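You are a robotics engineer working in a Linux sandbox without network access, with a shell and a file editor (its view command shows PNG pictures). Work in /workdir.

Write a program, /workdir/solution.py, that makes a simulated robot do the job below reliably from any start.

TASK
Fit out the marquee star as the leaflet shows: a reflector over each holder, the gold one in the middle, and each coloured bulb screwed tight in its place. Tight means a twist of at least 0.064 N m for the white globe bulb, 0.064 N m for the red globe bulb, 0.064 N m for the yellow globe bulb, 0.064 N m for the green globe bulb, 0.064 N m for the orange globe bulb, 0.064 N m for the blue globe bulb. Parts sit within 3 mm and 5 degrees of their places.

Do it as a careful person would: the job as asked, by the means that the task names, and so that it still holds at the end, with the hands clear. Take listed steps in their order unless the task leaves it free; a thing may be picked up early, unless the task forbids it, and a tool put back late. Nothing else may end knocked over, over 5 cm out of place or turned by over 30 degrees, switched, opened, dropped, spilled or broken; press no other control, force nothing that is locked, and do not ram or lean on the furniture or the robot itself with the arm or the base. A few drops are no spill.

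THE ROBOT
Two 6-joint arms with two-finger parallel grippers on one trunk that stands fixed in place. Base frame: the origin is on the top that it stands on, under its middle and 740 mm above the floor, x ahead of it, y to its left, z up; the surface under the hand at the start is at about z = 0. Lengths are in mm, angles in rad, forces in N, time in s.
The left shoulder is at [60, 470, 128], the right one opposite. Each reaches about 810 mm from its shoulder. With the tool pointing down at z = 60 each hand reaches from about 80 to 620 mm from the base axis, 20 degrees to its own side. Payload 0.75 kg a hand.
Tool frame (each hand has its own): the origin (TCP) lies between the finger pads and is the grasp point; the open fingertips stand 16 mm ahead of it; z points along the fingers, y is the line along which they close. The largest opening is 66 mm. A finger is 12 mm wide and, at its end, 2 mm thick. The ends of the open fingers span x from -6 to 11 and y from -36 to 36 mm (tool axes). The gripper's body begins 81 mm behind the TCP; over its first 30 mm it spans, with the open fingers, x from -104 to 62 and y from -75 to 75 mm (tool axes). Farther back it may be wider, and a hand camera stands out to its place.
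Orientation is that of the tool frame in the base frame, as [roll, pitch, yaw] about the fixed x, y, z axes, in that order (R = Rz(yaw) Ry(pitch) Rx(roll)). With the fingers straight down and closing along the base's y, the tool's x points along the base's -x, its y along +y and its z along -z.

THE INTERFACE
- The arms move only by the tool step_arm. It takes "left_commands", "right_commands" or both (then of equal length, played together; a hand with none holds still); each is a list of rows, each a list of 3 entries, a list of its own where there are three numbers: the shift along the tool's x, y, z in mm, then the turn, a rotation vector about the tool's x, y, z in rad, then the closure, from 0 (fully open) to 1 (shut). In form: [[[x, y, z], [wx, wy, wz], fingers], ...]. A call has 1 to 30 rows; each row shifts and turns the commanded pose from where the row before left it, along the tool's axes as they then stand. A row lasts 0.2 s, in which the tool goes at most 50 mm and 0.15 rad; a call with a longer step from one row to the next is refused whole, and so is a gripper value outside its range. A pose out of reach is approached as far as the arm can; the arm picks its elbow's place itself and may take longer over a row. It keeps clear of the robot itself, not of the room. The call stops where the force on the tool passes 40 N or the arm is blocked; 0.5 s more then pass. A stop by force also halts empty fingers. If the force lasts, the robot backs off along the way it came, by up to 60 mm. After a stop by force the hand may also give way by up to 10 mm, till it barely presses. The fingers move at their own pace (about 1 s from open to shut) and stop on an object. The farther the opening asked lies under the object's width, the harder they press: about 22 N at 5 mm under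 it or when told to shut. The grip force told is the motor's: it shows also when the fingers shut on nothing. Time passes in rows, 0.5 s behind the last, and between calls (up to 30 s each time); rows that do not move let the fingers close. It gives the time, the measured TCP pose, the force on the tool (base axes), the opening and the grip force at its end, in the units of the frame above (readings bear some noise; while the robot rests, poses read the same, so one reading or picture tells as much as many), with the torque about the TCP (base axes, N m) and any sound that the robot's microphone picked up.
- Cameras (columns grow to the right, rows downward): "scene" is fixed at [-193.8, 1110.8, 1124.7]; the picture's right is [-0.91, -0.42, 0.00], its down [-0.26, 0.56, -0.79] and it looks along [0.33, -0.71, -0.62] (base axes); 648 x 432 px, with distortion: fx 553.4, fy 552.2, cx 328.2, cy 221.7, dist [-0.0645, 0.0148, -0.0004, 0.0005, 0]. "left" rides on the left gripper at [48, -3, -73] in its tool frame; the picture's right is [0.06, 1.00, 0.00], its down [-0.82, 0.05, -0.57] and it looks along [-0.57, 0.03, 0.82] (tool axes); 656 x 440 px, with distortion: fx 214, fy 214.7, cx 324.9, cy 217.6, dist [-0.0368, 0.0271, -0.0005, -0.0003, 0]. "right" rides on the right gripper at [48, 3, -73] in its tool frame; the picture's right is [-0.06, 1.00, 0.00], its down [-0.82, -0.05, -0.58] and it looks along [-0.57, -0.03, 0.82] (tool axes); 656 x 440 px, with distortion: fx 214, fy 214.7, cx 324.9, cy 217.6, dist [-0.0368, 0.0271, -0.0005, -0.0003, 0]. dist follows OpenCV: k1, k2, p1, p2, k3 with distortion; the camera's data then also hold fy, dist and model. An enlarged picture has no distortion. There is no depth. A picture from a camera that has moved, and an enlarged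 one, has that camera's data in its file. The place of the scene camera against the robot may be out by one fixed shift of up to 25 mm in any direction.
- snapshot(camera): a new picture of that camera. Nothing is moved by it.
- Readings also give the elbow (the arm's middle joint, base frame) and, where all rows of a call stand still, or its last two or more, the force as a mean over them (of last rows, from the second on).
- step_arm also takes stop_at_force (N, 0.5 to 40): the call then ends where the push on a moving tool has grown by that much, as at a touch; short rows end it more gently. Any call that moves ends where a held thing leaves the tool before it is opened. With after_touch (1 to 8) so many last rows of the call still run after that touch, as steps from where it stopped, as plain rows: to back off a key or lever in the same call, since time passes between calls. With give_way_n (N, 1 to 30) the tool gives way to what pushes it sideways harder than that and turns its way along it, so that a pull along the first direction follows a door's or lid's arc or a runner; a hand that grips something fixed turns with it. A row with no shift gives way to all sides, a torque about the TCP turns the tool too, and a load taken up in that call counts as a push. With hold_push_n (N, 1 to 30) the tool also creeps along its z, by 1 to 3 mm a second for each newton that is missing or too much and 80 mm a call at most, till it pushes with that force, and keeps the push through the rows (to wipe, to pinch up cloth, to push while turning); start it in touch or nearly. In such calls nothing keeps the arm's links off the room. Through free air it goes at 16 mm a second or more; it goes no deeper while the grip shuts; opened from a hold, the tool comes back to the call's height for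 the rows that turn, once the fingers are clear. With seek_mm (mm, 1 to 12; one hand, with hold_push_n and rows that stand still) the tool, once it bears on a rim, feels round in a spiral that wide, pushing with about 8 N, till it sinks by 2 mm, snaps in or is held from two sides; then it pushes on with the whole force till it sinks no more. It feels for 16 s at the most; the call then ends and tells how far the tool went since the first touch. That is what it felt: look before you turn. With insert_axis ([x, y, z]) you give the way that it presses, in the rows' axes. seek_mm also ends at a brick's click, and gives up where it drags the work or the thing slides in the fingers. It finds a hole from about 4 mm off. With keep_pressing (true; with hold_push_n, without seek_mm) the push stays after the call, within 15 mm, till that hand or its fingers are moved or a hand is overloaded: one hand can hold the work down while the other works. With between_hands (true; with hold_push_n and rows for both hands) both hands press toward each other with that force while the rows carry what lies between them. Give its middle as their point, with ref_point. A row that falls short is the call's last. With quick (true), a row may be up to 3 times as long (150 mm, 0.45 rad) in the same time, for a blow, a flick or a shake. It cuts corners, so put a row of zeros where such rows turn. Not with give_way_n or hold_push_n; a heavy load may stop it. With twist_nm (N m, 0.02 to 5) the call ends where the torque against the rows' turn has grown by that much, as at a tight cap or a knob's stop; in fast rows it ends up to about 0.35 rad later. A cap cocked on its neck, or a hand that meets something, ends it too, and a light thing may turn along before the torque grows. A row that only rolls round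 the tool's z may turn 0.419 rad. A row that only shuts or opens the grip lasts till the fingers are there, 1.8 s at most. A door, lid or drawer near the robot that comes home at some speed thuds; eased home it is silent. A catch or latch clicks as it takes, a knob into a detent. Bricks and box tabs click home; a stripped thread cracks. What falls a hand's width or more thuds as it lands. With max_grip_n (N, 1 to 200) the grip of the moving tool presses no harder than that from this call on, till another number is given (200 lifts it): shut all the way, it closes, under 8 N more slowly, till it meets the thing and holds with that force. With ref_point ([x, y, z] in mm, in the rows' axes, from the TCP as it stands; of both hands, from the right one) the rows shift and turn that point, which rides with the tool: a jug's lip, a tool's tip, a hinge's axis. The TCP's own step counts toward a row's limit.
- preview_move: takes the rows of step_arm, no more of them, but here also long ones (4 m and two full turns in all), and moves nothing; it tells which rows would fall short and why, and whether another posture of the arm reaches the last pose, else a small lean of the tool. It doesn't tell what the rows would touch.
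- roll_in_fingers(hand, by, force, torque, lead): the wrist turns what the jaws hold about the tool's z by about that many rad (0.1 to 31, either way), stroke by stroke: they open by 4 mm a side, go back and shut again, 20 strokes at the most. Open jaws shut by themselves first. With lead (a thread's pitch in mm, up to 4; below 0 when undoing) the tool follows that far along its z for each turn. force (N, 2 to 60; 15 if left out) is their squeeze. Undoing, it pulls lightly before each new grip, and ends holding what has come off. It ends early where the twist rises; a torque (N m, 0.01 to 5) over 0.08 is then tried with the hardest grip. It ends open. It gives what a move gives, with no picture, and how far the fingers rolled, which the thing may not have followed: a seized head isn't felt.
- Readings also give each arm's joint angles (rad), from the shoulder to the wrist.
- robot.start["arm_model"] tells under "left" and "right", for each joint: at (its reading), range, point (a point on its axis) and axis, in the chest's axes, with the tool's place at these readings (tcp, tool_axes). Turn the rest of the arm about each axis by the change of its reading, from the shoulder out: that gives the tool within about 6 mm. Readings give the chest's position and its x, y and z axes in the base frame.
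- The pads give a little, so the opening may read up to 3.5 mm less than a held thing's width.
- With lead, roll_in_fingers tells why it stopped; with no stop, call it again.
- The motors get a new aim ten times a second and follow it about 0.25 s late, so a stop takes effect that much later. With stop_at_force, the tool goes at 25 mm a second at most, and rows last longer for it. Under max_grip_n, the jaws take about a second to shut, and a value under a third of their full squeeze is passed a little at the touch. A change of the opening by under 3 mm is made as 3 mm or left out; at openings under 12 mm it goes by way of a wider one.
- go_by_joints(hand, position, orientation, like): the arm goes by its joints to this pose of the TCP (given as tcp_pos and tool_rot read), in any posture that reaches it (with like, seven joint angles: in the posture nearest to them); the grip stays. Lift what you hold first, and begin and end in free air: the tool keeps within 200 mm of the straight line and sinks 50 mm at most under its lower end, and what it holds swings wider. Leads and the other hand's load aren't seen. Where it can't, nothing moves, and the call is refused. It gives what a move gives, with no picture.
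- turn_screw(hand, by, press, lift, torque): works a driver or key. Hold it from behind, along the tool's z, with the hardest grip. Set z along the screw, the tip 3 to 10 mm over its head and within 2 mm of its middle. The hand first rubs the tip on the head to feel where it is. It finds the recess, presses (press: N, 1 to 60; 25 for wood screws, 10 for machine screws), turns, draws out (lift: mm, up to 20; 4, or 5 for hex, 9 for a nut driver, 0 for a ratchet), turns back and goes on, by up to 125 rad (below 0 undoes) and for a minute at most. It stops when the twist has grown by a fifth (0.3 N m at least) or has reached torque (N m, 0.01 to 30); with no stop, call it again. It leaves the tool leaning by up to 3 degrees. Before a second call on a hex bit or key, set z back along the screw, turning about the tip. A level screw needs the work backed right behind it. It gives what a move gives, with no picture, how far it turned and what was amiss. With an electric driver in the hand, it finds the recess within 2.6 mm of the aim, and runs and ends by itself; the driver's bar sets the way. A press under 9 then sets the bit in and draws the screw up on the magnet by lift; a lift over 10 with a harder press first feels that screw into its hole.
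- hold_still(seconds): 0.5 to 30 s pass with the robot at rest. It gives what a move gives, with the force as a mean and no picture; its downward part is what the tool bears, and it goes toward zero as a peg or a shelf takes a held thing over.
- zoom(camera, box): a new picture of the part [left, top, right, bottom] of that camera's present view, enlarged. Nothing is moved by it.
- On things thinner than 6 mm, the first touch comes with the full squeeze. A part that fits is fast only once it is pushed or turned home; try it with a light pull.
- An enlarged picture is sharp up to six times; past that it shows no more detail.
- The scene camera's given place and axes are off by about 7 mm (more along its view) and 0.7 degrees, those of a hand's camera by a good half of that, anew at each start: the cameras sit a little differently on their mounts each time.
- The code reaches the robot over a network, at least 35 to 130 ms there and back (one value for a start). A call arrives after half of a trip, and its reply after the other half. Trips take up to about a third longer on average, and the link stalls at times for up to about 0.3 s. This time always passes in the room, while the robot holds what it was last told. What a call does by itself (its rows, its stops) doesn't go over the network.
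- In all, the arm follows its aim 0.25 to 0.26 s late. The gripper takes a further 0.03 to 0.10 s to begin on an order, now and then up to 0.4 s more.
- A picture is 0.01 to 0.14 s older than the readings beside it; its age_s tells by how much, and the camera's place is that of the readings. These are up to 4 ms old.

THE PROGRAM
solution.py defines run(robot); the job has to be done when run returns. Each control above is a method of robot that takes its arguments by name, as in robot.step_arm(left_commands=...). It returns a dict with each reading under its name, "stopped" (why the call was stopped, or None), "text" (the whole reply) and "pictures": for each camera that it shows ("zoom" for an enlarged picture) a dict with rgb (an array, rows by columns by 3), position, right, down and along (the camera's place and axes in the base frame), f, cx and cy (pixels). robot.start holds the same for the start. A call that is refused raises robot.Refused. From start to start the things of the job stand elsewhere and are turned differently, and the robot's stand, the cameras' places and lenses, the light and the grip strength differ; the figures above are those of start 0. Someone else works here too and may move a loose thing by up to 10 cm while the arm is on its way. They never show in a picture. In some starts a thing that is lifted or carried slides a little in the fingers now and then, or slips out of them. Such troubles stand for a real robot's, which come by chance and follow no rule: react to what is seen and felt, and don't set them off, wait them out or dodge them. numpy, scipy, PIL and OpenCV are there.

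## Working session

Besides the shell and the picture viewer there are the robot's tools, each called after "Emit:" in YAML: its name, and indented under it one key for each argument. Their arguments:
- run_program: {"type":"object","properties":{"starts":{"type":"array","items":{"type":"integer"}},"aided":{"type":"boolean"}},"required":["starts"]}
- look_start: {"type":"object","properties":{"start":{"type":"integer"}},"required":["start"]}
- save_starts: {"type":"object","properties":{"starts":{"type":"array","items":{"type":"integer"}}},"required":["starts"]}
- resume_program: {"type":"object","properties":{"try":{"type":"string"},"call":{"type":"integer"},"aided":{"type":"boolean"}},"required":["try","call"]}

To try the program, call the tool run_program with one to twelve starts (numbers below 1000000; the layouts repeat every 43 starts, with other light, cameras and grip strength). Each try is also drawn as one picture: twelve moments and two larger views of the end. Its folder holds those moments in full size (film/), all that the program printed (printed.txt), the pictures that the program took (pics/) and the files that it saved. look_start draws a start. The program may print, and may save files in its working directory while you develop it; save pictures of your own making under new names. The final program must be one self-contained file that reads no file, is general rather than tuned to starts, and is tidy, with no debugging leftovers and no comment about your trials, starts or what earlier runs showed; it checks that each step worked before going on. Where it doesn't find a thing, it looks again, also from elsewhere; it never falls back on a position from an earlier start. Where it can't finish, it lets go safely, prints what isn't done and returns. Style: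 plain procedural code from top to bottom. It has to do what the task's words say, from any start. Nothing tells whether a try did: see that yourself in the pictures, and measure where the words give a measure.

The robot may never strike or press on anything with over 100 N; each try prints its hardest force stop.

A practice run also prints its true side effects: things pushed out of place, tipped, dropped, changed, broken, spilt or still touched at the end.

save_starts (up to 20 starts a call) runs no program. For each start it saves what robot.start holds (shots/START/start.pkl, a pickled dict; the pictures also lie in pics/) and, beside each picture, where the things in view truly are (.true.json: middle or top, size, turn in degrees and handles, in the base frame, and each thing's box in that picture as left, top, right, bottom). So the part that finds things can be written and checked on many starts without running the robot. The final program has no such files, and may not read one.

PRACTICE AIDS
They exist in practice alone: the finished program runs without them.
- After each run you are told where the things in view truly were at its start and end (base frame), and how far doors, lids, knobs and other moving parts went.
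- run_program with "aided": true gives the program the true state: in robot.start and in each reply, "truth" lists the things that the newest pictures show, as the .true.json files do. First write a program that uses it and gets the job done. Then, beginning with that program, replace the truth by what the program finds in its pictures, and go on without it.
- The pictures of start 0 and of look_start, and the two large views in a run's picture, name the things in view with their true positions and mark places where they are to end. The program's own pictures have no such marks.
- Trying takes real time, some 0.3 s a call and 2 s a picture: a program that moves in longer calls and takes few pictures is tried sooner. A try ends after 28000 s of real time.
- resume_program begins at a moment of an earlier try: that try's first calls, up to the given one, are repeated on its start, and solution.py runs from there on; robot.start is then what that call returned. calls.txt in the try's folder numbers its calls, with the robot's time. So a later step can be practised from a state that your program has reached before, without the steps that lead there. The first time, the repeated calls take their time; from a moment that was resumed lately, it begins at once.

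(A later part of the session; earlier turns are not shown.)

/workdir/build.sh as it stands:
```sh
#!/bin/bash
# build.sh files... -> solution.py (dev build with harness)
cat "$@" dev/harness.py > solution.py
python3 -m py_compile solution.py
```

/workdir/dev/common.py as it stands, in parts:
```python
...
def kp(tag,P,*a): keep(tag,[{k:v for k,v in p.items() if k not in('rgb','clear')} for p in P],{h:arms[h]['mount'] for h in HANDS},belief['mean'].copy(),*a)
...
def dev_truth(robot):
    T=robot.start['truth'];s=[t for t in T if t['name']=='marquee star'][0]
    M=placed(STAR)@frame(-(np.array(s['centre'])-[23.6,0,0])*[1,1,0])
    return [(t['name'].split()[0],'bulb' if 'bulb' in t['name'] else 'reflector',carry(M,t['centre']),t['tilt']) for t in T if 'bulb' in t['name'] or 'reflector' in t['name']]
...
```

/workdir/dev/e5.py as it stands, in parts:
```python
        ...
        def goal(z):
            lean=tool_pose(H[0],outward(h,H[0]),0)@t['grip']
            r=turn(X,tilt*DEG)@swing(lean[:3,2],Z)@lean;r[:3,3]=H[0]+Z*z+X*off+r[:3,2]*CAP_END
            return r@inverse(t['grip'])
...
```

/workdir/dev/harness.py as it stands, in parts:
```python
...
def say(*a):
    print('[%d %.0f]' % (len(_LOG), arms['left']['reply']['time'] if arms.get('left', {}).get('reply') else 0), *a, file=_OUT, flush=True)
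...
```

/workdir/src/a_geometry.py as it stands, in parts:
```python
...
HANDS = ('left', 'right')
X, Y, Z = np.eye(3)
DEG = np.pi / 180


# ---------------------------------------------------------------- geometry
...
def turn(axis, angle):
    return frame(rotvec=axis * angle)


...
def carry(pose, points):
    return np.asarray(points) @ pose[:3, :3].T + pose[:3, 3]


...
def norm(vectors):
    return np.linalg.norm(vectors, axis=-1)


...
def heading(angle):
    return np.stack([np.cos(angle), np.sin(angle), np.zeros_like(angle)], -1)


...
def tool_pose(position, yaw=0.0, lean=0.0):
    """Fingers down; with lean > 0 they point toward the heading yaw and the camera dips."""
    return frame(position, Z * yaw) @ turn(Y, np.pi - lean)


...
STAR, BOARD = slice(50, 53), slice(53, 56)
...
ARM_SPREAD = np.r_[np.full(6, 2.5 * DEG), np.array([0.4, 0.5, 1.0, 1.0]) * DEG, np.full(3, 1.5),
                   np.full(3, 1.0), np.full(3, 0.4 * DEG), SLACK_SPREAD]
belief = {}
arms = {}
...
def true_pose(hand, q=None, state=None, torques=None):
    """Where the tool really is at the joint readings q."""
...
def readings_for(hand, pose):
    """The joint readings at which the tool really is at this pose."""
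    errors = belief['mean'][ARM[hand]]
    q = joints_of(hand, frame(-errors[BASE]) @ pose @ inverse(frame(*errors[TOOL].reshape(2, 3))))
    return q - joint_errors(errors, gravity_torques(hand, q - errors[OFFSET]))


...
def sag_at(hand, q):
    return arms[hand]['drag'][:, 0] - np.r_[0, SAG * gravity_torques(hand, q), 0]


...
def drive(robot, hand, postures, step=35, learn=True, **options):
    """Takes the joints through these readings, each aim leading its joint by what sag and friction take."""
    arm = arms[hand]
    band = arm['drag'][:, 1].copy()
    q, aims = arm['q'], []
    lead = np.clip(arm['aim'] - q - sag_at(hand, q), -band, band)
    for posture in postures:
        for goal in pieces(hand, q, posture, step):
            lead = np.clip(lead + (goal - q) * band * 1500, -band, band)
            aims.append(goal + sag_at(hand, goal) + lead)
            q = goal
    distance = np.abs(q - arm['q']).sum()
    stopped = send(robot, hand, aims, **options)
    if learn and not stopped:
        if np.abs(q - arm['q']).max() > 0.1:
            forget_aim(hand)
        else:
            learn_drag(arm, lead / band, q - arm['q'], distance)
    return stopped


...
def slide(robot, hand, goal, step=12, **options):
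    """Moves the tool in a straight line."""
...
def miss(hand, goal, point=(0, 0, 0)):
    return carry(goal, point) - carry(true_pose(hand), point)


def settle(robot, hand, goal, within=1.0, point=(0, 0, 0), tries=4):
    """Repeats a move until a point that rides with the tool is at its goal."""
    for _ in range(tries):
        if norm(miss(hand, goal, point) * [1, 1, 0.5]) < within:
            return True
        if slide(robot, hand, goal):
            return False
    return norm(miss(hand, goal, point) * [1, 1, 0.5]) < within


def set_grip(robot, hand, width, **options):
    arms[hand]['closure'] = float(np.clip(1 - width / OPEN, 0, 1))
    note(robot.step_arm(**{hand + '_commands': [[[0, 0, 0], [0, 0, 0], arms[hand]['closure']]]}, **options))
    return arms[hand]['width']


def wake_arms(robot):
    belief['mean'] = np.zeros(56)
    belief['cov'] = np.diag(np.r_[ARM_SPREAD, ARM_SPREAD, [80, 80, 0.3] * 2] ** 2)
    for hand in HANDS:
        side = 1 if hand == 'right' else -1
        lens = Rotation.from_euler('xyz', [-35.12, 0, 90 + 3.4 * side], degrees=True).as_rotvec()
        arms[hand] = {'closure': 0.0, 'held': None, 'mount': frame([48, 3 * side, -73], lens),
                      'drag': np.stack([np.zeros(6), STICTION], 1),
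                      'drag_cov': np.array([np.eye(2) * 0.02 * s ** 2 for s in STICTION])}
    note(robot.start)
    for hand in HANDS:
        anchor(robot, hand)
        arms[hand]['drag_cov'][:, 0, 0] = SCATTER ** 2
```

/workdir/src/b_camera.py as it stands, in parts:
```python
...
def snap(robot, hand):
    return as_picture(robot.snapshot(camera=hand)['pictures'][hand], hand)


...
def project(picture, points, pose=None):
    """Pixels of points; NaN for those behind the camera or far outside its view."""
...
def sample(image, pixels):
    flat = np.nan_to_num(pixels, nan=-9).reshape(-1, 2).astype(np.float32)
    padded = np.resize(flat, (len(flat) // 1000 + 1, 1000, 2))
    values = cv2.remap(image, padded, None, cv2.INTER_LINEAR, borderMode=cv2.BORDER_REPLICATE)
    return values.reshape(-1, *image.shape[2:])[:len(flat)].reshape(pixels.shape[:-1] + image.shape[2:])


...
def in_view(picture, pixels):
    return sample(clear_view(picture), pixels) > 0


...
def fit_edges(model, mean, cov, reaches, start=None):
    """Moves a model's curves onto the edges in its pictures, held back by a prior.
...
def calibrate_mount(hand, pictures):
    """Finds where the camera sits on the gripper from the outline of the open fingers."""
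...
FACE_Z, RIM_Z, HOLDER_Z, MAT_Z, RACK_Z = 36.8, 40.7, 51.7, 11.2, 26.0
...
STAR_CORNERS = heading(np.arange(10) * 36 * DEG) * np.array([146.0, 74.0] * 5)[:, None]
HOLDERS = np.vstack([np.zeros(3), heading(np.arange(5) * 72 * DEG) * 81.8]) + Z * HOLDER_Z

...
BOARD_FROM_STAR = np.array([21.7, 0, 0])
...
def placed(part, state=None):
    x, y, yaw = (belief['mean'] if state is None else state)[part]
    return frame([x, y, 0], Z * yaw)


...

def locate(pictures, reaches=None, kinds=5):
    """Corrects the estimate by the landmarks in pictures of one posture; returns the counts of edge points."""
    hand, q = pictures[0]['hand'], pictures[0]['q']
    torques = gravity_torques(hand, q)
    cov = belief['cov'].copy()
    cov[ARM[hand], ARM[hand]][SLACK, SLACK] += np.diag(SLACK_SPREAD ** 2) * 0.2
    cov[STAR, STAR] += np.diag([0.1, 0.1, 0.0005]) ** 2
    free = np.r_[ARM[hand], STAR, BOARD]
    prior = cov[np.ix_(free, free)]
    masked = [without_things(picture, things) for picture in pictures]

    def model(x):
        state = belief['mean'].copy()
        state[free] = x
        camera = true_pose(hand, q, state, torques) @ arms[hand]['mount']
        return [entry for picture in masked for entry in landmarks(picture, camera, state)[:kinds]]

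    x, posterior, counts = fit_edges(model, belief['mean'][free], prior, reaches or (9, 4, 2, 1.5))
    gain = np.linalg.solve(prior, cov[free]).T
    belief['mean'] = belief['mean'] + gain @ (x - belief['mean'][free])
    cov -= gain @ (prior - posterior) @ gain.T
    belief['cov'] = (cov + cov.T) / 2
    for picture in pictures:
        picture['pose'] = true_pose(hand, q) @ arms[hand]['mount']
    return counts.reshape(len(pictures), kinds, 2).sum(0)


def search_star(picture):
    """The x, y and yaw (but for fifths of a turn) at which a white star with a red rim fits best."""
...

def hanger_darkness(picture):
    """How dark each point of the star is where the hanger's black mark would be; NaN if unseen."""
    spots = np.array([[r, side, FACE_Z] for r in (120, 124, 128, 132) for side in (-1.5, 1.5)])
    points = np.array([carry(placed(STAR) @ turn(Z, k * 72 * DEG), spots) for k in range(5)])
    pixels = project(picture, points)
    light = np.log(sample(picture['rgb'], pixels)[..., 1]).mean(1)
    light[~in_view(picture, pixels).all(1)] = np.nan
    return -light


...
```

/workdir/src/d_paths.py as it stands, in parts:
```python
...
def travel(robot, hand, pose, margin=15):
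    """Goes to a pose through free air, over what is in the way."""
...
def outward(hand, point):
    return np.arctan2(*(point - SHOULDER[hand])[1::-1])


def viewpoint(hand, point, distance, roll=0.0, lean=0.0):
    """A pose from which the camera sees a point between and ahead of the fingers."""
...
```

View /workdir/pics/m.png

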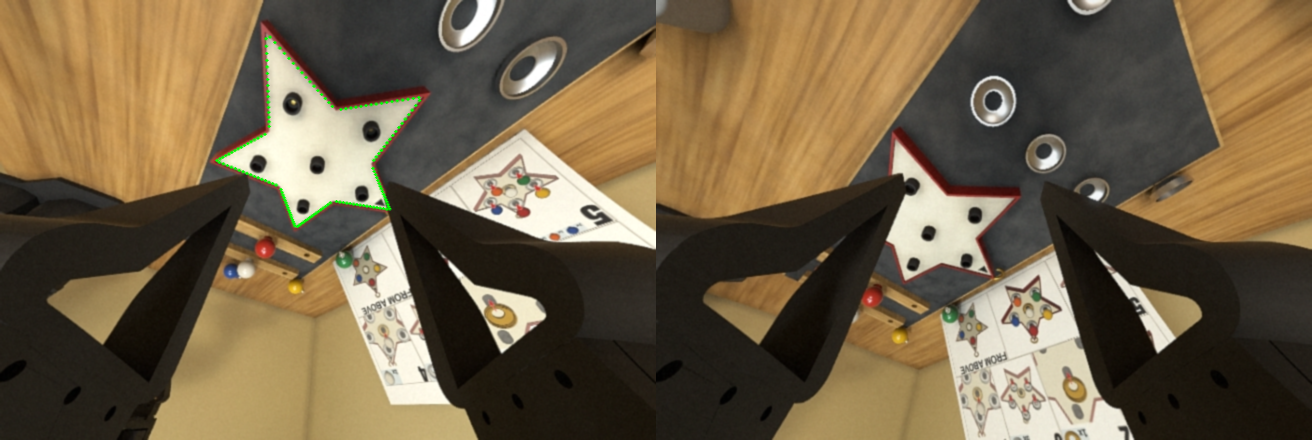

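```bash
cd /workdir; python3 - <<'EOF'
s=open('src/a_geometry.py').read()
s=s.replace('''    """Takes the joints through these readings, each aim leading its joint by what sag and friction take."""''','''    """Takes the joints through these readings, each aim leading its joint by what sag and friction take.

    A joint that is not to move gets no lead, so that its friction holds it firmly."""''')
s=s.replace('''    lead = np.clip(arm['aim'] - q - sag_at(hand, q), -band, band)
''','''    lead = np.clip(arm['aim'] - q - sag_at(hand, q), -band, band) * np.any(np.array(postures) != q, 0)
''')
a=s.index("def settle(");b=s.index("def set_grip")
s=s[:a]+'''def final_steps(hand, goal, point):
    """The turns of the shoulder and of the wrist that take a point of the tool to its goal, and what each shifts."""
    q, here = arms[hand]['q'], carry(true_pose(hand), point)
    joints = np.eye(6)[[1, 3, 4]]
    slopes = np.array([(carry(true_pose(hand, q + 1e-3 * joint), point) - here) * 1e3 for joint in joints])
    amounts = np.linalg.solve(slopes.T, carry(goal, point) - here)
    return amounts[0] * joints[0], amounts[1:] @ joints[1:], amounts[1:] @ slopes[1:]


def steer(robot, hand, goal, point, within=0.3):
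    """Steers with the wrist, whose steps are fine, until the shoulder alone will take a point to its goal."""
    for _ in range(6):
        _, wrist, shift = final_steps(hand, goal, point)
        if norm(shift) < within:
            return True
        if drive(robot, hand, [arms[hand]['q'] + wrist]):
            return False
    return norm(final_steps(hand, goal, point)[2]) < 2 * within


def sink(robot, hand, goal, point, **options):
    """Moves the shoulder alone, so that a point of the tool comes to the height of its goal."""
    return drive(robot, hand, [arms[hand]['q'] + final_steps(hand, goal, point)[0]], **options)


def settle(robot, hand, goal, point=(0, 0, 0), within=0.6):
    """Corrects the place of a point that rides with the tool."""
    for _ in range(3):
        error = miss(hand, goal, point)
        if norm(error[:2]) > 3.5:
            slide(robot, hand, goal)
        elif abs(error[2]) > 2:
            sink(robot, hand, goal, point)
    return steer(robot, hand, goal, point, within) and abs(miss(hand, goal, point)[2]) < 4


'''+s[b:]
s=s.replace("""    belief['cov'] = np.diag(np.r_[ARM_SPREAD, ARM_SPREAD, [80, 80, 0.3] * 2] ** 2)""","""    belief['cov'] = np.diag(np.r_[ARM_SPREAD, ARM_SPREAD, [500, 500, 1] * 2] ** 2)""")
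open('src/a_geometry.py','w').write(s)

s=open('src/b_camera.py').read()
s=s.replace("def locate(pictures, reaches=None, kinds=5):","def locate(pictures, reaches=(9, 4, 2, 1.5), kinds=5, star_at=None):")
s=s.replace("""    x, posterior, counts = fit_edges(model, belief['mean'][free], prior, reaches or (9, 4, 2, 1.5))
""","""    start = belief['mean'].copy()
    if star_at is not None:
        start[STAR] = star_at
    x, posterior, counts = fit_edges(model, belief['mean'][free], prior, reaches, start[free])
""")
a=s.index("def hanger_darkness")
s=s[:a]+'''def catch_star(picture, spread):
    """Searches a picture for the star, which may lie off its believed place by spread (mm, mm, rad)."""
    before = {key: value.copy() for key, value in belief.items()}
    picture['pose'] = true_pose(picture['hand'], picture['q']) @ arms[picture['hand']]['mount']
    spot = search_star(picture)
    spot[2] += np.round((belief['mean'][STAR][2] - spot[2]) / FIFTH) * FIFTH
    belief['cov'][STAR, STAR] += np.diag(spread) ** 2
    found, shown = locate([picture], (20, 10, 5, 2, 1.5), 1, spot)[0]
    if found < max(70, 0.7 * shown):
        belief.update(before)
        return False
    return True


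def find_hanger(picture):
    """Turns the star's frame to the point with the hanger's black mark; tells whether the picture shows it."""
    spots = np.array([[r, side, FACE_Z] for r in (120, 124, 128, 132) for side in (-1.5, 1.5)])
    pixels = project(picture, np.array([carry(placed(STAR) @ turn(Z, k * FIFTH), spots) for k in range(5)]))
    light = np.log(sample(picture['rgb'], pixels)[..., 1]).mean(1)
    light[~in_view(picture, pixels).all(1)] = np.inf
    darkest, second, _, fourth, _ = np.sort(light)
    if np.isinf(fourth) or second - darkest < 0.3:
        return False
    belief['mean'][STAR][2] += light.argmin() * FIFTH
    return True


def expect_board():
    """Looks for the board under the star from now on."""
    belief['mean'][BOARD] = belief['mean'][STAR] + placed(STAR)[:3, :3] @ BOARD_FROM_STAR
    belief['cov'][BOARD] = belief['cov'][STAR]
    belief['cov'][:, BOARD] = belief['cov'][:, STAR]
    belief['cov'][BOARD, BOARD] += np.diag([10, 10, 0.03]) ** 2
'''
s=s.replace("DEG = np.pi / 180","DEG = np.pi / 180\nFIFTH = 72 * DEG").replace("heading(np.arange(5) * 72 * DEG)","heading(np.arange(5) * FIFTH)")
open('src/b_camera.py','w').write(s)
s=open('src/a_geometry.py').read();s=s.replace("DEG = np.pi / 180\n","DEG = np.pi / 180\nFIFTH = 72 * DEG\n");open('src/a_geometry.py','w').write(s)
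EOF
cat > src/e_search.py <<'EOF'


# ---------------------------------------------------------------- looking round

SIDE = {'left': 1, 'right': -1}
# High places from which a hand looks across the table: x, y toward its own side, and its turn toward the other side.
LOOKOUTS = [(280, 230, 20), (340, 130, 55), (340, 50, 90), (260, 30, 60), (420, 60, 110), (300, -20, 75),
            (380, 200, 0), (220, 120, 40)]


def lookout(hand, x, y, turned):
    position = np.array([x, y * SIDE[hand], 225])
    yaw = outward(hand, position)
    return tool_pose(position, yaw, 8 * DEG) @ turn(Z, yaw + SIDE[hand] * turned * DEG)


def park(robot, hand):
    """Takes a hand up and to its own side."""
    travel(robot, hand, lookout(hand, 230, 330, 30))


def get_bearings(robot):
    """Finds where each camera sits, and from the star how far each arm's readings are out."""
    for hand in HANDS:
        drive(robot, hand, [readings_for(hand, lookout(hand, 230, 330, 30))])
    for hand in HANDS:
        pictures, mounted = [], False
        for place in LOOKOUTS:
            drive(robot, hand, [readings_for(hand, lookout(hand, *place))])
            pictures.append(snap(robot, hand))
            mounted = mounted or (len(pictures) >= 3 and calibrate_mount(hand, pictures))
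            if mounted and catch_star(pictures[-1], [0, 0, 0]) and (hand == 'right' or find_hanger(pictures[-1])):
                break
        else:
            raise RuntimeError('the star was not found')
        if hand == 'left':
            expect_board()
        for picture in pictures[::-1] + pictures:
            locate([picture])
        park(robot, hand)
EOF
cat > dev/e6.py <<'EOF'

def run(robot):
    wake_arms(robot);get_bearings(robot);say('world',belief['mean'][50:],arms['left']['mount'][:3,3],arms['right']['mount'][:3,3])
    for h,S in (('left',[(-175,360),(0,360),(175,360)]),('right',[(-150,-300),(0,-300),(150,-300),(150,-510),(0,-510),(-150,-510)])):
        P=[]
        for x,y in S:
            p=carry(placed(BOARD),[x,y,20]);g=viewpoint(h,p,170,outward(h,p)+SIDE[h]*np.pi/2)
            travel(robot,h,g);P+=[snap(robot,h)];say(x,y,g[:3,2:].T.ravel(),locate(P[-1:]).ravel())
        kp('survey',P,dev_truth(robot));park(robot,h)
EOF
python3 - <<'EOF'
s=open('/workdir/dev/common.py').read();a=s.index('def kp(');open('/workdir/dev/common.py','w').write('\n'+s[a:])
EOF
./build.sh src/*.py dev/common.py dev/e6.py
```

```text
(no output)
```

Emit:
run_program:
  starts: [0,5,7,9,14,20,29,11,26,6]
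  aided: true

```text
start 0: the program ran to its end; ended at 55 s after 42 calls; force stops 0; side effects: none; picture: runs/016_start0/film.png
truly, at the start (base frame, mm): gold reflector middle [542.0, 235.0, 16.0], turned 14.0 degrees; silver reflector middle [469.0, 273.0, 20.0], turned -90.0 degrees; silver reflector middle [279.0, 168.0, 20.0], turned -90.0 degrees; silver reflector middle [374.0, 168.0, 20.0], turned -90.0 degrees; silver reflector middle [469.0, 168.0, 20.0], turned -90.0 degrees; silver reflector middle [204.0, 256.0, 15.0], turned -70.0 degrees; white globe bulb middle [361.0, -440.0, 20.0], turned 12.0 degrees; red globe bulb middle [339.0, -231.0, 33.0], turned 86.0 degrees; yellow globe bulb middle [500.0, -414.0, 31.0], turned -106.0 degrees; green globe bulb middle [469.0, -262.0, 42.0], turned -90.0 degrees; orange globe bulb middle [529.0, -345.0, 31.0], turned 88.0 degrees; blue globe bulb middle [220.0, -433.0, 20.0], turned 79.0 degrees; marquee star middle [376.0, -47.0, 32.0], turned -90.0 degrees; black project board middle [374.0, -47.0, 13.0], turned -90.0 degrees; marquee star leaflet middle [647.0, -63.0, 133.0], turned -89.0 degrees; blue t-shirt middle [353.0, 485.0, 46.0], its own corners (two of the hem, then the upper outer ends) [[310.0, 386.0, 2.0], [328.0, 418.0, 1.0], [392.0, 388.0, 30.0], [378.0, 389.0, 4.0]], the middle of its top edge [374.0, 543.0, 79.0], 12% lying open
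truly, at the end (base frame, mm): gold reflector middle [542.0, 235.0, 16.0], turned 14.0 degrees; silver reflector middle [469.0, 273.0, 20.0], turned -90.0 degrees; silver reflector middle [279.0, 168.0, 20.0], turned -90.0 degrees; silver reflector middle [374.0, 168.0, 20.0], turned -90.0 degrees; silver reflector middle [469.0, 168.0, 20.0], turned -90.0 degrees; silver reflector middle [204.0, 256.0, 15.0], turned -70.0 degrees; white globe bulb middle [361.0, -440.0, 20.0], turned 12.0 degrees; red globe bulb middle [339.0, -231.0, 33.0], turned 86.0 degrees; yellow globe bulb middle [500.0, -414.0, 31.0], turned -106.0 degrees; green globe bulb middle [469.0, -262.0, 42.0], turned -90.0 degrees; orange globe bulb middle [529.0, -345.0, 31.0], turned 88.0 degrees; blue globe bulb middle [220.0, -433.0, 20.0], turned 79.0 degrees; blue t-shirt middle [353.0, 485.0, 46.0], its own corners (two of the hem, then the upper outer ends) [[310.0, 386.0, 2.0], [328.0, 418.0, 1.0], [392.0, 388.0, 30.0], [378.0, 389.0, 4.0]], the middle of its top edge [374.0, 543.0, 79.0], 12% lying open; marquee star middle [376.0, -47.0, 32.0], turned -90.0 degrees; black project board middle [374.0, -47.0, 13.0], turned -90.0 degrees

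start 5: the program ran to its end; ended at 56 s after 42 calls; force stops 0; side effects: none; picture: runs/016_start5/film.png
truly, at the start (base frame, mm): gold reflector middle [374.0, 273.0, 20.0], turned -90.0 degrees; silver reflector middle [540.0, 308.0, 17.0], turned -84.0 degrees; silver reflector middle [216.0, 268.0, 20.0], turned -1.0 degrees; silver reflector middle [374.0, 168.0, 20.0], turned -90.0 degrees; silver reflector middle [469.0, 168.0, 20.0], turned -90.0 degrees; silver reflector middle [279.0, 273.0, 20.0], turned -90.0 degrees; white globe bulb middle [438.0, -442.0, 20.0], turned 126.0 degrees; red globe bulb middle [360.0, -201.0, 35.0], turned 102.0 degrees; yellow globe bulb middle [512.0, -300.0, 31.0], turned -179.0 degrees; green globe bulb middle [469.0, -262.0, 42.0], turned -90.0 degrees; orange globe bulb middle [279.0, -262.0, 42.0], turned -90.0 degrees; blue globe bulb middle [277.0, -464.0, 20.0], turned -111.0 degrees; marquee star middle [376.0, -47.0, 32.0], turned -90.0 degrees; black project board middle [374.0, -47.0, 13.0], turned -90.0 degrees; marquee star leaflet middle [644.0, -47.0, 133.0], turned -90.0 degrees; blue t-shirt middle [353.0, 485.0, 46.0], its own corners (two of the hem, then the upper outer ends) [[310.0, 386.0, 2.0], [328.0, 418.0, 1.0], [392.0, 388.0, 30.0], [378.0, 389.0, 4.0]], the middle of its top edge [374.0, 543.0, 79.0], 12% lying open
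truly, at the end (base frame, mm): gold reflector middle [374.0, 273.0, 20.0], turned -90.0 degrees; silver reflector middle [540.0, 308.0, 17.0], turned -84.0 degrees; silver reflector middle [216.0, 268.0, 20.0], turned -1.0 degrees; silver reflector middle [374.0, 168.0, 20.0], turned -90.0 degrees; silver reflector middle [469.0, 168.0, 20.0], turned -90.0 degrees; silver reflector middle [279.0, 273.0, 20.0], turned -90.0 degrees; white globe bulb middle [438.0, -442.0, 20.0], turned 126.0 degrees; red globe bulb middle [360.0, -201.0, 35.0], turned 102.0 degrees; yellow globe bulb middle [512.0, -300.0, 31.0], turned -179.0 degrees; green globe bulb middle [469.0, -262.0, 42.0], turned -90.0 degrees; orange globe bulb middle [279.0, -262.0, 42.0], turned -90.0 degrees; blue globe bulb middle [277.0, -464.0, 20.0], turned -111.0 degrees; blue t-shirt middle [353.0, 485.0, 46.0], its own corners (two of the hem, then the upper outer ends) [[310.0, 386.0, 2.0], [328.0, 418.0, 1.0], [392.0, 388.0, 30.0], [378.0, 389.0, 4.0]], the middle of its top edge [374.0, 543.0, 79.0], 12% lying open; marquee star middle [376.0, -47.0, 32.0], turned -90.0 degrees; black project board middle [374.0, -47.0, 13.0], turned -90.0 degrees

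start 7: the program ran to its end; ended at 56 s after 42 calls; force stops 0; side effects: none; picture: runs/016_start7/film.png
truly, at the start (base frame, mm): gold reflector middle [539.0, 325.0, 15.0], turned -177.0 degrees; silver reflector middle [469.0, 273.0, 20.0], turned -90.0 degrees; silver reflector middle [204.0, 256.0, 15.0], turned 173.0 degrees; silver reflector middle [347.0, 156.0, 20.0], turned 176.0 degrees; silver reflector middle [469.0, 168.0, 20.0], turned -90.0 degrees; silver reflector middle [279.0, 273.0, 20.0], turned -90.0 degrees; white globe bulb middle [374.0, -367.0, 42.0], turned -90.0 degrees; red globe bulb middle [374.0, -262.0, 42.0], turned -90.0 degrees; green globe bulb middle [469.0, -262.0, 42.0], turned -90.0 degrees; orange globe bulb middle [279.0, -262.0, 42.0], turned -90.0 degrees; blue globe bulb middle [324.0, -453.0, 20.0], turned -75.0 degrees; marquee star middle [376.0, -47.0, 32.0], turned -90.0 degrees; black project board middle [374.0, -47.0, 13.0], turned -90.0 degrees; marquee star leaflet middle [644.0, -47.0, 133.0], turned -90.0 degrees; blue t-shirt middle [353.0, 485.0, 46.0], its own corners (two of the hem, then the upper outer ends) [[310.0, 386.0, 2.0], [328.0, 418.0, 1.0], [392.0, 388.0, 30.0], [378.0, 389.0, 4.0]], the middle of its top edge [374.0, 543.0, 79.0], 12% lying open
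truly, at the end (base frame, mm): gold reflector middle [539.0, 325.0, 15.0], turned -177.0 degrees; silver reflector middle [469.0, 273.0, 20.0], turned -90.0 degrees; silver reflector middle [204.0, 256.0, 15.0], turned 173.0 degrees; silver reflector middle [347.0, 156.0, 20.0], turned 176.0 degrees; silver reflector middle [469.0, 168.0, 20.0], turned -90.0 degrees; silver reflector middle [279.0, 273.0, 20.0], turned -90.0 degrees; white globe bulb middle [374.0, -367.0, 42.0], turned -90.0 degrees; red globe bulb middle [374.0, -262.0, 42.0], turned -90.0 degrees; yellow globe bulb middle [488.0, -330.0, 30.0], turned 85.0 degrees; green globe bulb middle [469.0, -262.0, 42.0], turned -90.0 degrees; orange globe bulb middle [279.0, -262.0, 42.0], turned -90.0 degrees; blue globe bulb middle [324.0, -453.0, 20.0], turned -75.0 degrees; blue t-shirt middle [353.0, 485.0, 46.0], its own corners (two of the hem, then the upper outer ends) [[310.0, 386.0, 2.0], [328.0, 418.0, 1.0], [392.0, 388.0, 30.0], [378.0, 389.0, 4.0]], the middle of its top edge [374.0, 543.0, 79.0], 12% lying open; marquee star middle [376.0, -47.0, 32.0], turned -90.0 degrees; black project board middle [374.0, -47.0, 13.0], turned -90.0 degrees

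start 9: the program ran to its end; ended at 48 s after 38 calls; force stops 0; side effects: none; picture: runs/016_start9/film.png
truly, at the start (base frame, mm): gold reflector middle [374.0, 273.0, 20.0], turned -90.0 degrees; silver reflector middle [545.0, 233.0, 15.0], turned -92.0 degrees; silver reflector middle [202.0, 250.0, 15.0], turned 69.0 degrees; silver reflector middle [401.0, 140.0, 20.0], turned 101.0 degrees; silver reflector middle [469.0, 168.0, 20.0], turned -90.0 degrees; silver reflector middle [279.0, 273.0, 20.0], turned -90.0 degrees; white globe bulb middle [216.0, -477.0, 20.0], turned -150.0 degrees; red globe bulb middle [374.0, -262.0, 42.0], turned -90.0 degrees; yellow globe bulb middle [511.0, -405.0, 31.0], turned 69.0 degrees; green globe bulb middle [469.0, -262.0, 42.0], turned -90.0 degrees; orange globe bulb middle [279.0, -262.0, 42.0], turned -90.0 degrees; blue globe bulb middle [279.0, -367.0, 42.0], turned -90.0 degrees; marquee star middle [376.0, -47.0, 32.0], turned -90.0 degrees; black project board middle [374.0, -47.0, 13.0], turned -90.0 degrees; marquee star leaflet middle [648.0, -61.0, 133.0], turned -91.0 degrees; blue t-shirt middle [353.0, 484.0, 46.0], its own corners (two of the hem, then the upper outer ends) [[311.0, 386.0, 2.0], [329.0, 418.0, 1.0], [392.0, 387.0, 30.0], [379.0, 388.0, 4.0]], the middle of its top edge [374.0, 543.0, 79.0], 12% lying open
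truly, at the end (base frame, mm): gold reflector middle [374.0, 273.0, 20.0], turned -90.0 degrees; silver reflector middle [545.0, 233.0, 15.0], turned -92.0 degrees; silver reflector middle [202.0, 250.0, 15.0], turned 69.0 degrees; silver reflector middle [401.0, 140.0, 20.0], turned 101.0 degrees; silver reflector middle [469.0, 168.0, 20.0], turned -90.0 degrees; silver reflector middle [279.0, 273.0, 20.0], turned -90.0 degrees; white globe bulb middle [216.0, -477.0, 20.0], turned -150.0 degrees; red globe bulb middle [374.0, -262.0, 42.0], turned -90.0 degrees; yellow globe bulb middle [511.0, -405.0, 31.0], turned 69.0 degrees; green globe bulb middle [469.0, -262.0, 42.0], turned -90.0 degrees; orange globe bulb middle [279.0, -262.0, 42.0], turned -90.0 degrees; blue globe bulb middle [279.0, -367.0, 42.0], turned -90.0 degrees; blue t-shirt middle [353.0, 484.0, 46.0], its own corners (two of the hem, then the upper outer ends) [[311.0, 386.0, 2.0], [329.0, 418.0, 1.0], [392.0, 387.0, 30.0], [379.0, 388.0, 4.0]], the middle of its top edge [374.0, 543.0, 79.0], 12% lying open; marquee star middle [376.0, -47.0, 32.0], turned -90.0 degrees; black project board middle [374.0, -47.0, 13.0], turned -90.0 degrees

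start 14: the program ran to its end; ended at 48 s after 38 calls; force stops 0; side effects: none; picture: runs/016_start14/film.png
truly, at the start (base frame, mm): gold reflector middle [203.0, 304.0, 15.0], turned -46.0 degrees; silver reflector middle [542.0, 254.0, 16.0], turned -104.0 degrees; silver reflector middle [290.0, 147.0, 20.0], turned -80.0 degrees; silver reflector middle [379.0, 155.0, 20.0], turned -6.0 degrees; silver reflector middle [469.0, 168.0, 20.0], turned -90.0 degrees; silver reflector middle [279.0, 273.0, 20.0], turned -90.0 degrees; white globe bulb middle [374.0, -367.0, 42.0], turned -90.0 degrees; red globe bulb middle [374.0, -262.0, 42.0], turned -90.0 degrees; yellow globe bulb middle [527.0, -402.0, 31.0], turned -113.0 degrees; green globe bulb middle [534.0, -212.0, 31.0], turned 57.0 degrees; orange globe bulb middle [279.0, -262.0, 42.0], turned -90.0 degrees; blue globe bulb middle [365.0, -462.0, 20.0], turned -28.0 degrees; marquee star middle [376.0, -47.0, 32.0], turned -90.0 degrees; black project board middle [374.0, -47.0, 13.0], turned -90.0 degrees; marquee star leaflet middle [648.0, -65.0, 133.0], turned -90.0 degrees; blue t-shirt middle [353.0, 485.0, 46.0], its own corners (two of the hem, then the upper outer ends) [[310.0, 386.0, 2.0], [328.0, 418.0, 1.0], [392.0, 388.0, 30.0], [378.0, 389.0, 4.0]], the middle of its top edge [374.0, 543.0, 79.0], 12% lying open
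truly, at the end (base frame, mm): gold reflector middle [203.0, 304.0, 15.0], turned -46.0 degrees; silver reflector middle [542.0, 254.0, 16.0], turned -104.0 degrees; silver reflector middle [290.0, 147.0, 20.0], turned -80.0 degrees; silver reflector middle [379.0, 155.0, 20.0], turned -6.0 degrees; silver reflector middle [469.0, 168.0, 20.0], turned -90.0 degrees; silver reflector middle [279.0, 273.0, 20.0], turned -90.0 degrees; white globe bulb middle [374.0, -367.0, 42.0], turned -90.0 degrees; red globe bulb middle [374.0, -262.0, 42.0], turned -90.0 degrees; yellow globe bulb middle [527.0, -402.0, 31.0], turned -113.0 degrees; green globe bulb middle [534.0, -212.0, 31.0], turned 57.0 degrees; orange globe bulb middle [279.0, -262.0, 42.0], turned -90.0 degrees; blue globe bulb middle [365.0, -462.0, 20.0], turned -28.0 degrees; blue t-shirt middle [353.0, 485.0, 46.0], its own corners (two of the hem, then the upper outer ends) [[310.0, 386.0, 2.0], [328.0, 418.0, 1.0], [392.0, 388.0, 30.0], [378.0, 389.0, 4.0]], the middle of its top edge [374.0, 543.0, 79.0], 12% lying open; marquee star middle [376.0, -47.0, 32.0], turned -90.0 degrees; black project board middle [374.0, -47.0, 13.0], turned -90.0 degrees

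start 20: the program ran to its end; ended at 56 s after 42 calls; force stops 0; side effects: none; picture: runs/016_start20/film.png
truly, at the start (base frame, mm): gold reflector middle [374.0, 273.0, 20.0], turned -90.0 degrees; silver reflector middle [544.0, 278.0, 15.0], turned 22.0 degrees; silver reflector middle [279.0, 168.0, 20.0], turned -90.0 degrees; silver reflector middle [374.0, 168.0, 20.0], turned -90.0 degrees; silver reflector middle [469.0, 148.0, 20.0], turned -31.0 degrees; silver reflector middle [206.0, 289.0, 16.0], turned 99.0 degrees; white globe bulb middle [394.0, -457.0, 20.0], turned 1.0 degrees; red globe bulb middle [374.0, -262.0, 42.0], turned -90.0 degrees; yellow globe bulb middle [527.0, -390.0, 30.0], turned -155.0 degrees; green globe bulb middle [394.0, -219.0, 27.0], turned 137.0 degrees; orange globe bulb middle [279.0, -262.0, 42.0], turned -90.0 degrees; blue globe bulb middle [276.0, -462.0, 20.0], turned -134.0 degrees; marquee star middle [376.0, -47.0, 32.0], turned -90.0 degrees; black project board middle [374.0, -47.0, 13.0], turned -90.0 degrees; marquee star leaflet middle [644.0, -47.0, 133.0], turned -90.0 degrees
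truly, at the end (base frame, mm): gold reflector middle [374.0, 273.0, 20.0], turned -90.0 degrees; silver reflector middle [544.0, 278.0, 15.0], turned 22.0 degrees; silver reflector middle [279.0, 168.0, 20.0], turned -90.0 degrees; silver reflector middle [374.0, 168.0, 20.0], turned -90.0 degrees; silver reflector middle [469.0, 148.0, 20.0], turned -31.0 degrees; silver reflector middle [206.0, 289.0, 16.0], turned 99.0 degrees; white globe bulb middle [394.0, -457.0, 20.0], turned 1.0 degrees; red globe bulb middle [374.0, -262.0, 42.0], turned -90.0 degrees; yellow globe bulb middle [527.0, -390.0, 30.0], turned -155.0 degrees; green globe bulb middle [394.0, -219.0, 27.0], turned 137.0 degrees; orange globe bulb middle [279.0, -262.0, 42.0], turned -90.0 degrees; blue globe bulb middle [276.0, -462.0, 20.0], turned -134.0 degrees; blue t-shirt middle [353.0, 485.0, 46.0], its own corners (two of the hem, then the upper outer ends) [[310.0, 386.0, 2.0], [328.0, 418.0, 1.0], [392.0, 388.0, 30.0], [378.0, 389.0, 4.0]], the middle of its top edge [374.0, 543.0, 79.0], 12% lying open; marquee star middle [376.0, -47.0, 32.0], turned -90.0 degrees; black project board middle [374.0, -47.0, 13.0], turned -90.0 degrees

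start 29: the program ran to its end; ended at 47 s after 38 calls; force stops 0; side effects: none; picture: runs/016_start29/film.png
truly, at the start (base frame, mm): gold reflector middle [533.0, 227.0, 20.0], turned 92.0 degrees; silver reflector middle [469.0, 273.0, 20.0], turned -90.0 degrees; silver reflector middle [279.0, 168.0, 20.0], turned -90.0 degrees; silver reflector middle [374.0, 168.0, 20.0], turned -90.0 degrees; silver reflector middle [469.0, 168.0, 20.0], turned -90.0 degrees; silver reflector middle [209.0, 332.0, 14.0], turned -171.0 degrees; white globe bulb middle [223.0, -434.0, 20.0], turned 86.0 degrees; red globe bulb middle [374.0, -262.0, 42.0], turned -90.0 degrees; yellow globe bulb middle [469.0, -367.0, 42.0], turned -90.0 degrees; green globe bulb middle [469.0, -262.0, 42.0], turned -90.0 degrees; orange globe bulb middle [561.0, -418.0, 17.0], turned 62.0 degrees; blue globe bulb middle [279.0, -367.0, 42.0], turned -90.0 degrees; marquee star middle [376.0, -47.0, 32.0], turned -90.0 degrees; black project board middle [374.0, -47.0, 13.0], turned -90.0 degrees; marquee star leaflet middle [651.0, -56.0, 133.0], turned -91.0 degrees; blue t-shirt middle [353.0, 484.0, 46.0], its own corners (two of the hem, then the upper outer ends) [[311.0, 386.0, 2.0], [329.0, 418.0, 1.0], [392.0, 387.0, 30.0], [379.0, 388.0, 4.0]], the middle of its top edge [374.0, 543.0, 79.0], 12% lying open
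truly, at the end (base frame, mm): gold reflector middle [533.0, 227.0, 20.0], turned 92.0 degrees; silver reflector middle [469.0, 273.0, 20.0], turned -90.0 degrees; silver reflector middle [279.0, 168.0, 20.0], turned -90.0 degrees; silver reflector middle [374.0, 168.0, 20.0], turned -90.0 degrees; silver reflector middle [469.0, 168.0, 20.0], turned -90.0 degrees; silver reflector middle [209.0, 332.0, 14.0], turned -171.0 degrees; white globe bulb middle [223.0, -434.0, 20.0], turned 86.0 degrees; red globe bulb middle [374.0, -262.0, 42.0], turned -90.0 degrees; yellow globe bulb middle [469.0, -367.0, 42.0], turned -90.0 degrees; green globe bulb middle [469.0, -262.0, 42.0], turned -90.0 degrees; orange globe bulb middle [561.0, -418.0, 17.0], turned 62.0 degrees; blue globe bulb middle [279.0, -367.0, 42.0], turned -90.0 degrees; blue t-shirt middle [353.0, 484.0, 46.0], its own corners (two of the hem, then the upper outer ends) [[311.0, 386.0, 2.0], [329.0, 418.0, 1.0], [392.0, 387.0, 30.0], [379.0, 388.0, 4.0]], the middle of its top edge [374.0, 543.0, 79.0], 12% lying open; marquee star middle [376.0, -47.0, 32.0], turned -90.0 degrees; black project board middle [374.0, -47.0, 13.0], turned -90.0 degrees

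start 11: the program ran to its end; ended at 47 s after 38 calls; force stops 0; side effects: none; picture: runs/016_start11/film.png
truly, at the start (base frame, mm): gold reflector middle [374.0, 273.0, 20.0], turned -90.0 degrees; silver reflector middle [469.0, 273.0, 20.0], turned -90.0 degrees; silver reflector middle [279.0, 168.0, 20.0], turned -90.0 degrees; silver reflector middle [394.0, 148.0, 20.0], turned -48.0 degrees; silver reflector middle [469.0, 168.0, 20.0], turned -90.0 degrees; silver reflector middle [279.0, 273.0, 20.0], turned -90.0 degrees; white globe bulb middle [381.0, -439.0, 20.0], turned 160.0 degrees; red globe bulb middle [374.0, -262.0, 42.0], turned -90.0 degrees; yellow globe bulb middle [591.0, -366.0, 24.0], turned 62.0 degrees; green globe bulb middle [524.0, -250.0, 30.0], turned -14.0 degrees; orange globe bulb middle [279.0, -262.0, 42.0], turned -90.0 degrees; blue globe bulb middle [279.0, -367.0, 42.0], turned -90.0 degrees; marquee star middle [376.0, -47.0, 32.0], turned -90.0 degrees; black project board middle [374.0, -47.0, 13.0], turned -90.0 degrees; marquee star leaflet middle [648.0, -58.0, 133.0], turned -90.0 degrees; blue t-shirt middle [353.0, 485.0, 46.0], its own corners (two of the hem, then the upper outer ends) [[310.0, 386.0, 2.0], [328.0, 418.0, 1.0], [392.0, 388.0, 30.0], [378.0, 389.0, 4.0]], the middle of its top edge [374.0, 543.0, 79.0], 12% lying open
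truly, at the end (base frame, mm): gold reflector middle [374.0, 273.0, 20.0], turned -90.0 degrees; silver reflector middle [469.0, 273.0, 20.0], turned -90.0 degrees; silver reflector middle [279.0, 168.0, 20.0], turned -90.0 degrees; silver reflector middle [394.0, 148.0, 20.0], turned -48.0 degrees; silver reflector middle [469.0, 168.0, 20.0], turned -90.0 degrees; silver reflector middle [279.0, 273.0, 20.0], turned -90.0 degrees; white globe bulb middle [381.0, -439.0, 20.0], turned 160.0 degrees; red globe bulb middle [374.0, -262.0, 42.0], turned -90.0 degrees; yellow globe bulb middle [591.0, -366.0, 24.0], turned 62.0 degrees; green globe bulb middle [524.0, -250.0, 30.0], turned -14.0 degrees; orange globe bulb middle [279.0, -262.0, 42.0], turned -90.0 degrees; blue globe bulb middle [279.0, -367.0, 42.0], turned -90.0 degrees; blue t-shirt middle [353.0, 485.0, 46.0], its own corners (two of the hem, then the upper outer ends) [[310.0, 386.0, 2.0], [328.0, 418.0, 1.0], [392.0, 388.0, 30.0], [378.0, 389.0, 4.0]], the middle of its top edge [374.0, 543.0, 79.0], 12% lying open; marquee star middle [376.0, -47.0, 32.0], turned -90.0 degrees; black project board middle [374.0, -47.0, 13.0], turned -90.0 degrees

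start 26: the program ran to its end; ended at 54 s after 42 calls; force stops 0; side effects: none; picture: runs/016_start26/film.png
truly, at the start (base frame, mm): gold reflector middle [374.0, 273.0, 20.0], turned -90.0 degrees; silver reflector middle [544.0, 260.0, 15.0], turned -103.0 degrees; silver reflector middle [280.0, 153.0, 20.0], turned -1.0 degrees; silver reflector middle [374.0, 168.0, 20.0], turned -90.0 degrees; silver reflector middle [469.0, 168.0, 20.0], turned -90.0 degrees; silver reflector middle [279.0, 273.0, 20.0], turned -90.0 degrees; white globe bulb middle [214.0, -444.0, 20.0], turned 118.0 degrees; red globe bulb middle [377.0, -218.0, 35.0], turned 60.0 degrees; yellow globe bulb middle [515.0, -340.0, 30.0], turned -156.0 degrees; green globe bulb middle [461.0, -208.0, 31.0], turned 122.0 degrees; orange globe bulb middle [279.0, -262.0, 42.0], turned -90.0 degrees; blue globe bulb middle [382.0, -605.0, 20.0], turned -90.0 degrees; marquee star middle [376.0, -47.0, 32.0], turned -90.0 degrees; black project board middle [374.0, -47.0, 13.0], turned -90.0 degrees; marquee star leaflet middle [649.0, -34.0, 133.0], turned -89.0 degrees; blue t-shirt middle [353.0, 484.0, 46.0], its own corners (two of the hem, then the upper outer ends) [[311.0, 386.0, 2.0], [329.0, 418.0, 1.0], [392.0, 387.0, 30.0], [379.0, 388.0, 4.0]], the middle of its top edge [374.0, 543.0, 79.0], 12% lying open
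truly, at the end (base frame, mm): gold reflector middle [374.0, 273.0, 20.0], turned -90.0 degrees; silver reflector middle [544.0, 260.0, 15.0], turned -103.0 degrees; silver reflector middle [280.0, 153.0, 20.0], turned -1.0 degrees; silver reflector middle [374.0, 168.0, 20.0], turned -90.0 degrees; silver reflector middle [469.0, 168.0, 20.0], turned -90.0 degrees; silver reflector middle [279.0, 273.0, 20.0], turned -90.0 degrees; white globe bulb middle [214.0, -444.0, 20.0], turned 118.0 degrees; red globe bulb middle [377.0, -218.0, 35.0], turned 60.0 degrees; yellow globe bulb middle [515.0, -340.0, 30.0], turned -156.0 degrees; green globe bulb middle [461.0, -208.0, 31.0], turned 122.0 degrees; orange globe bulb middle [279.0, -262.0, 42.0], turned -90.0 degrees; blue globe bulb middle [382.0, -605.0, 20.0], turned -90.0 degrees; blue t-shirt middle [353.0, 484.0, 46.0], its own corners (two of the hem, then the upper outer ends) [[311.0, 386.0, 2.0], [329.0, 418.0, 1.0], [392.0, 387.0, 30.0], [379.0, 388.0, 4.0]], the middle of its top edge [374.0, 543.0, 79.0], 12% lying open; marquee star middle [376.0, -47.0, 32.0], turned -90.0 degrees; black project board middle [374.0, -47.0, 13.0], turned -90.0 degrees

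start 6: the program ran to its end; ended at 50 s after 38 calls; force stops 0; side effects: none; picture: runs/016_start6/film.png
truly, at the start (base frame, mm): gold reflector middle [324.0, 273.0, 20.0], turned -90.0 degrees; silver reflector middle [419.0, 273.0, 20.0], turned -90.0 degrees; silver reflector middle [229.0, 168.0, 20.0], turned -90.0 degrees; silver reflector middle [324.0, 168.0, 20.0], turned -90.0 degrees; silver reflector middle [419.0, 168.0, 20.0], turned -90.0 degrees; silver reflector middle [155.0, 303.0, 15.0], turned 40.0 degrees; white globe bulb middle [255.0, -451.0, 19.0], turned 20.0 degrees; red globe bulb middle [324.0, -262.0, 42.0], turned -90.0 degrees; yellow globe bulb middle [456.0, -401.0, 30.0], turned 116.0 degrees; green globe bulb middle [482.0, -155.0, 31.0], turned -132.0 degrees; orange globe bulb middle [235.0, -190.0, 35.0], turned -8.0 degrees; blue globe bulb middle [207.0, -461.0, 20.0], turned 140.0 degrees; marquee star middle [326.0, -47.0, 32.0], turned -90.0 degrees; black project board middle [324.0, -47.0, 13.0], turned -90.0 degrees; marquee star leaflet middle [594.0, -47.0, 133.0], turned -90.0 degrees; blue t-shirt middle [302.0, 485.0, 46.0], its own corners (two of the hem, then the upper outer ends) [[260.0, 386.0, 2.0], [278.0, 418.0, 2.0], [342.0, 388.0, 30.0], [328.0, 389.0, 4.0]], the middle of its top edge [324.0, 543.0, 79.0], 12% lying open
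truly, at the end (base frame, mm): gold reflector middle [324.0, 273.0, 20.0], turned -90.0 degrees; silver reflector middle [419.0, 273.0, 20.0], turned -90.0 degrees; silver reflector middle [229.0, 168.0, 20.0], turned -90.0 degrees; silver reflector middle [324.0, 168.0, 20.0], turned -90.0 degrees; silver reflector middle [419.0, 168.0, 20.0], turned -90.0 degrees; silver reflector middle [155.0, 303.0, 15.0], turned 40.0 degrees; white globe bulb middle [255.0, -451.0, 19.0], turned 20.0 degrees; red globe bulb middle [324.0, -262.0, 42.0], turned -90.0 degrees; yellow globe bulb middle [456.0, -401.0, 30.0], turned 116.0 degrees; green globe bulb middle [482.0, -155.0, 31.0], turned -132.0 degrees; orange globe bulb middle [235.0, -190.0, 35.0], turned -8.0 degrees; blue globe bulb middle [207.0, -461.0, 20.0], turned 140.0 degrees; blue t-shirt middle [302.0, 485.0, 46.0], its own corners (two of the hem, then the upper outer ends) [[260.0, 386.0, 2.0], [278.0, 418.0, 2.0], [342.0, 388.0, 30.0], [328.0, 389.0, 4.0]], the middle of its top edge [324.0, 543.0, 79.0], 12% lying open; black project board middle [324.0, -47.0, 13.0], turned -90.0 degrees; marquee star middle [326.0, -47.0, 32.0], turned -90.0 degrees
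```

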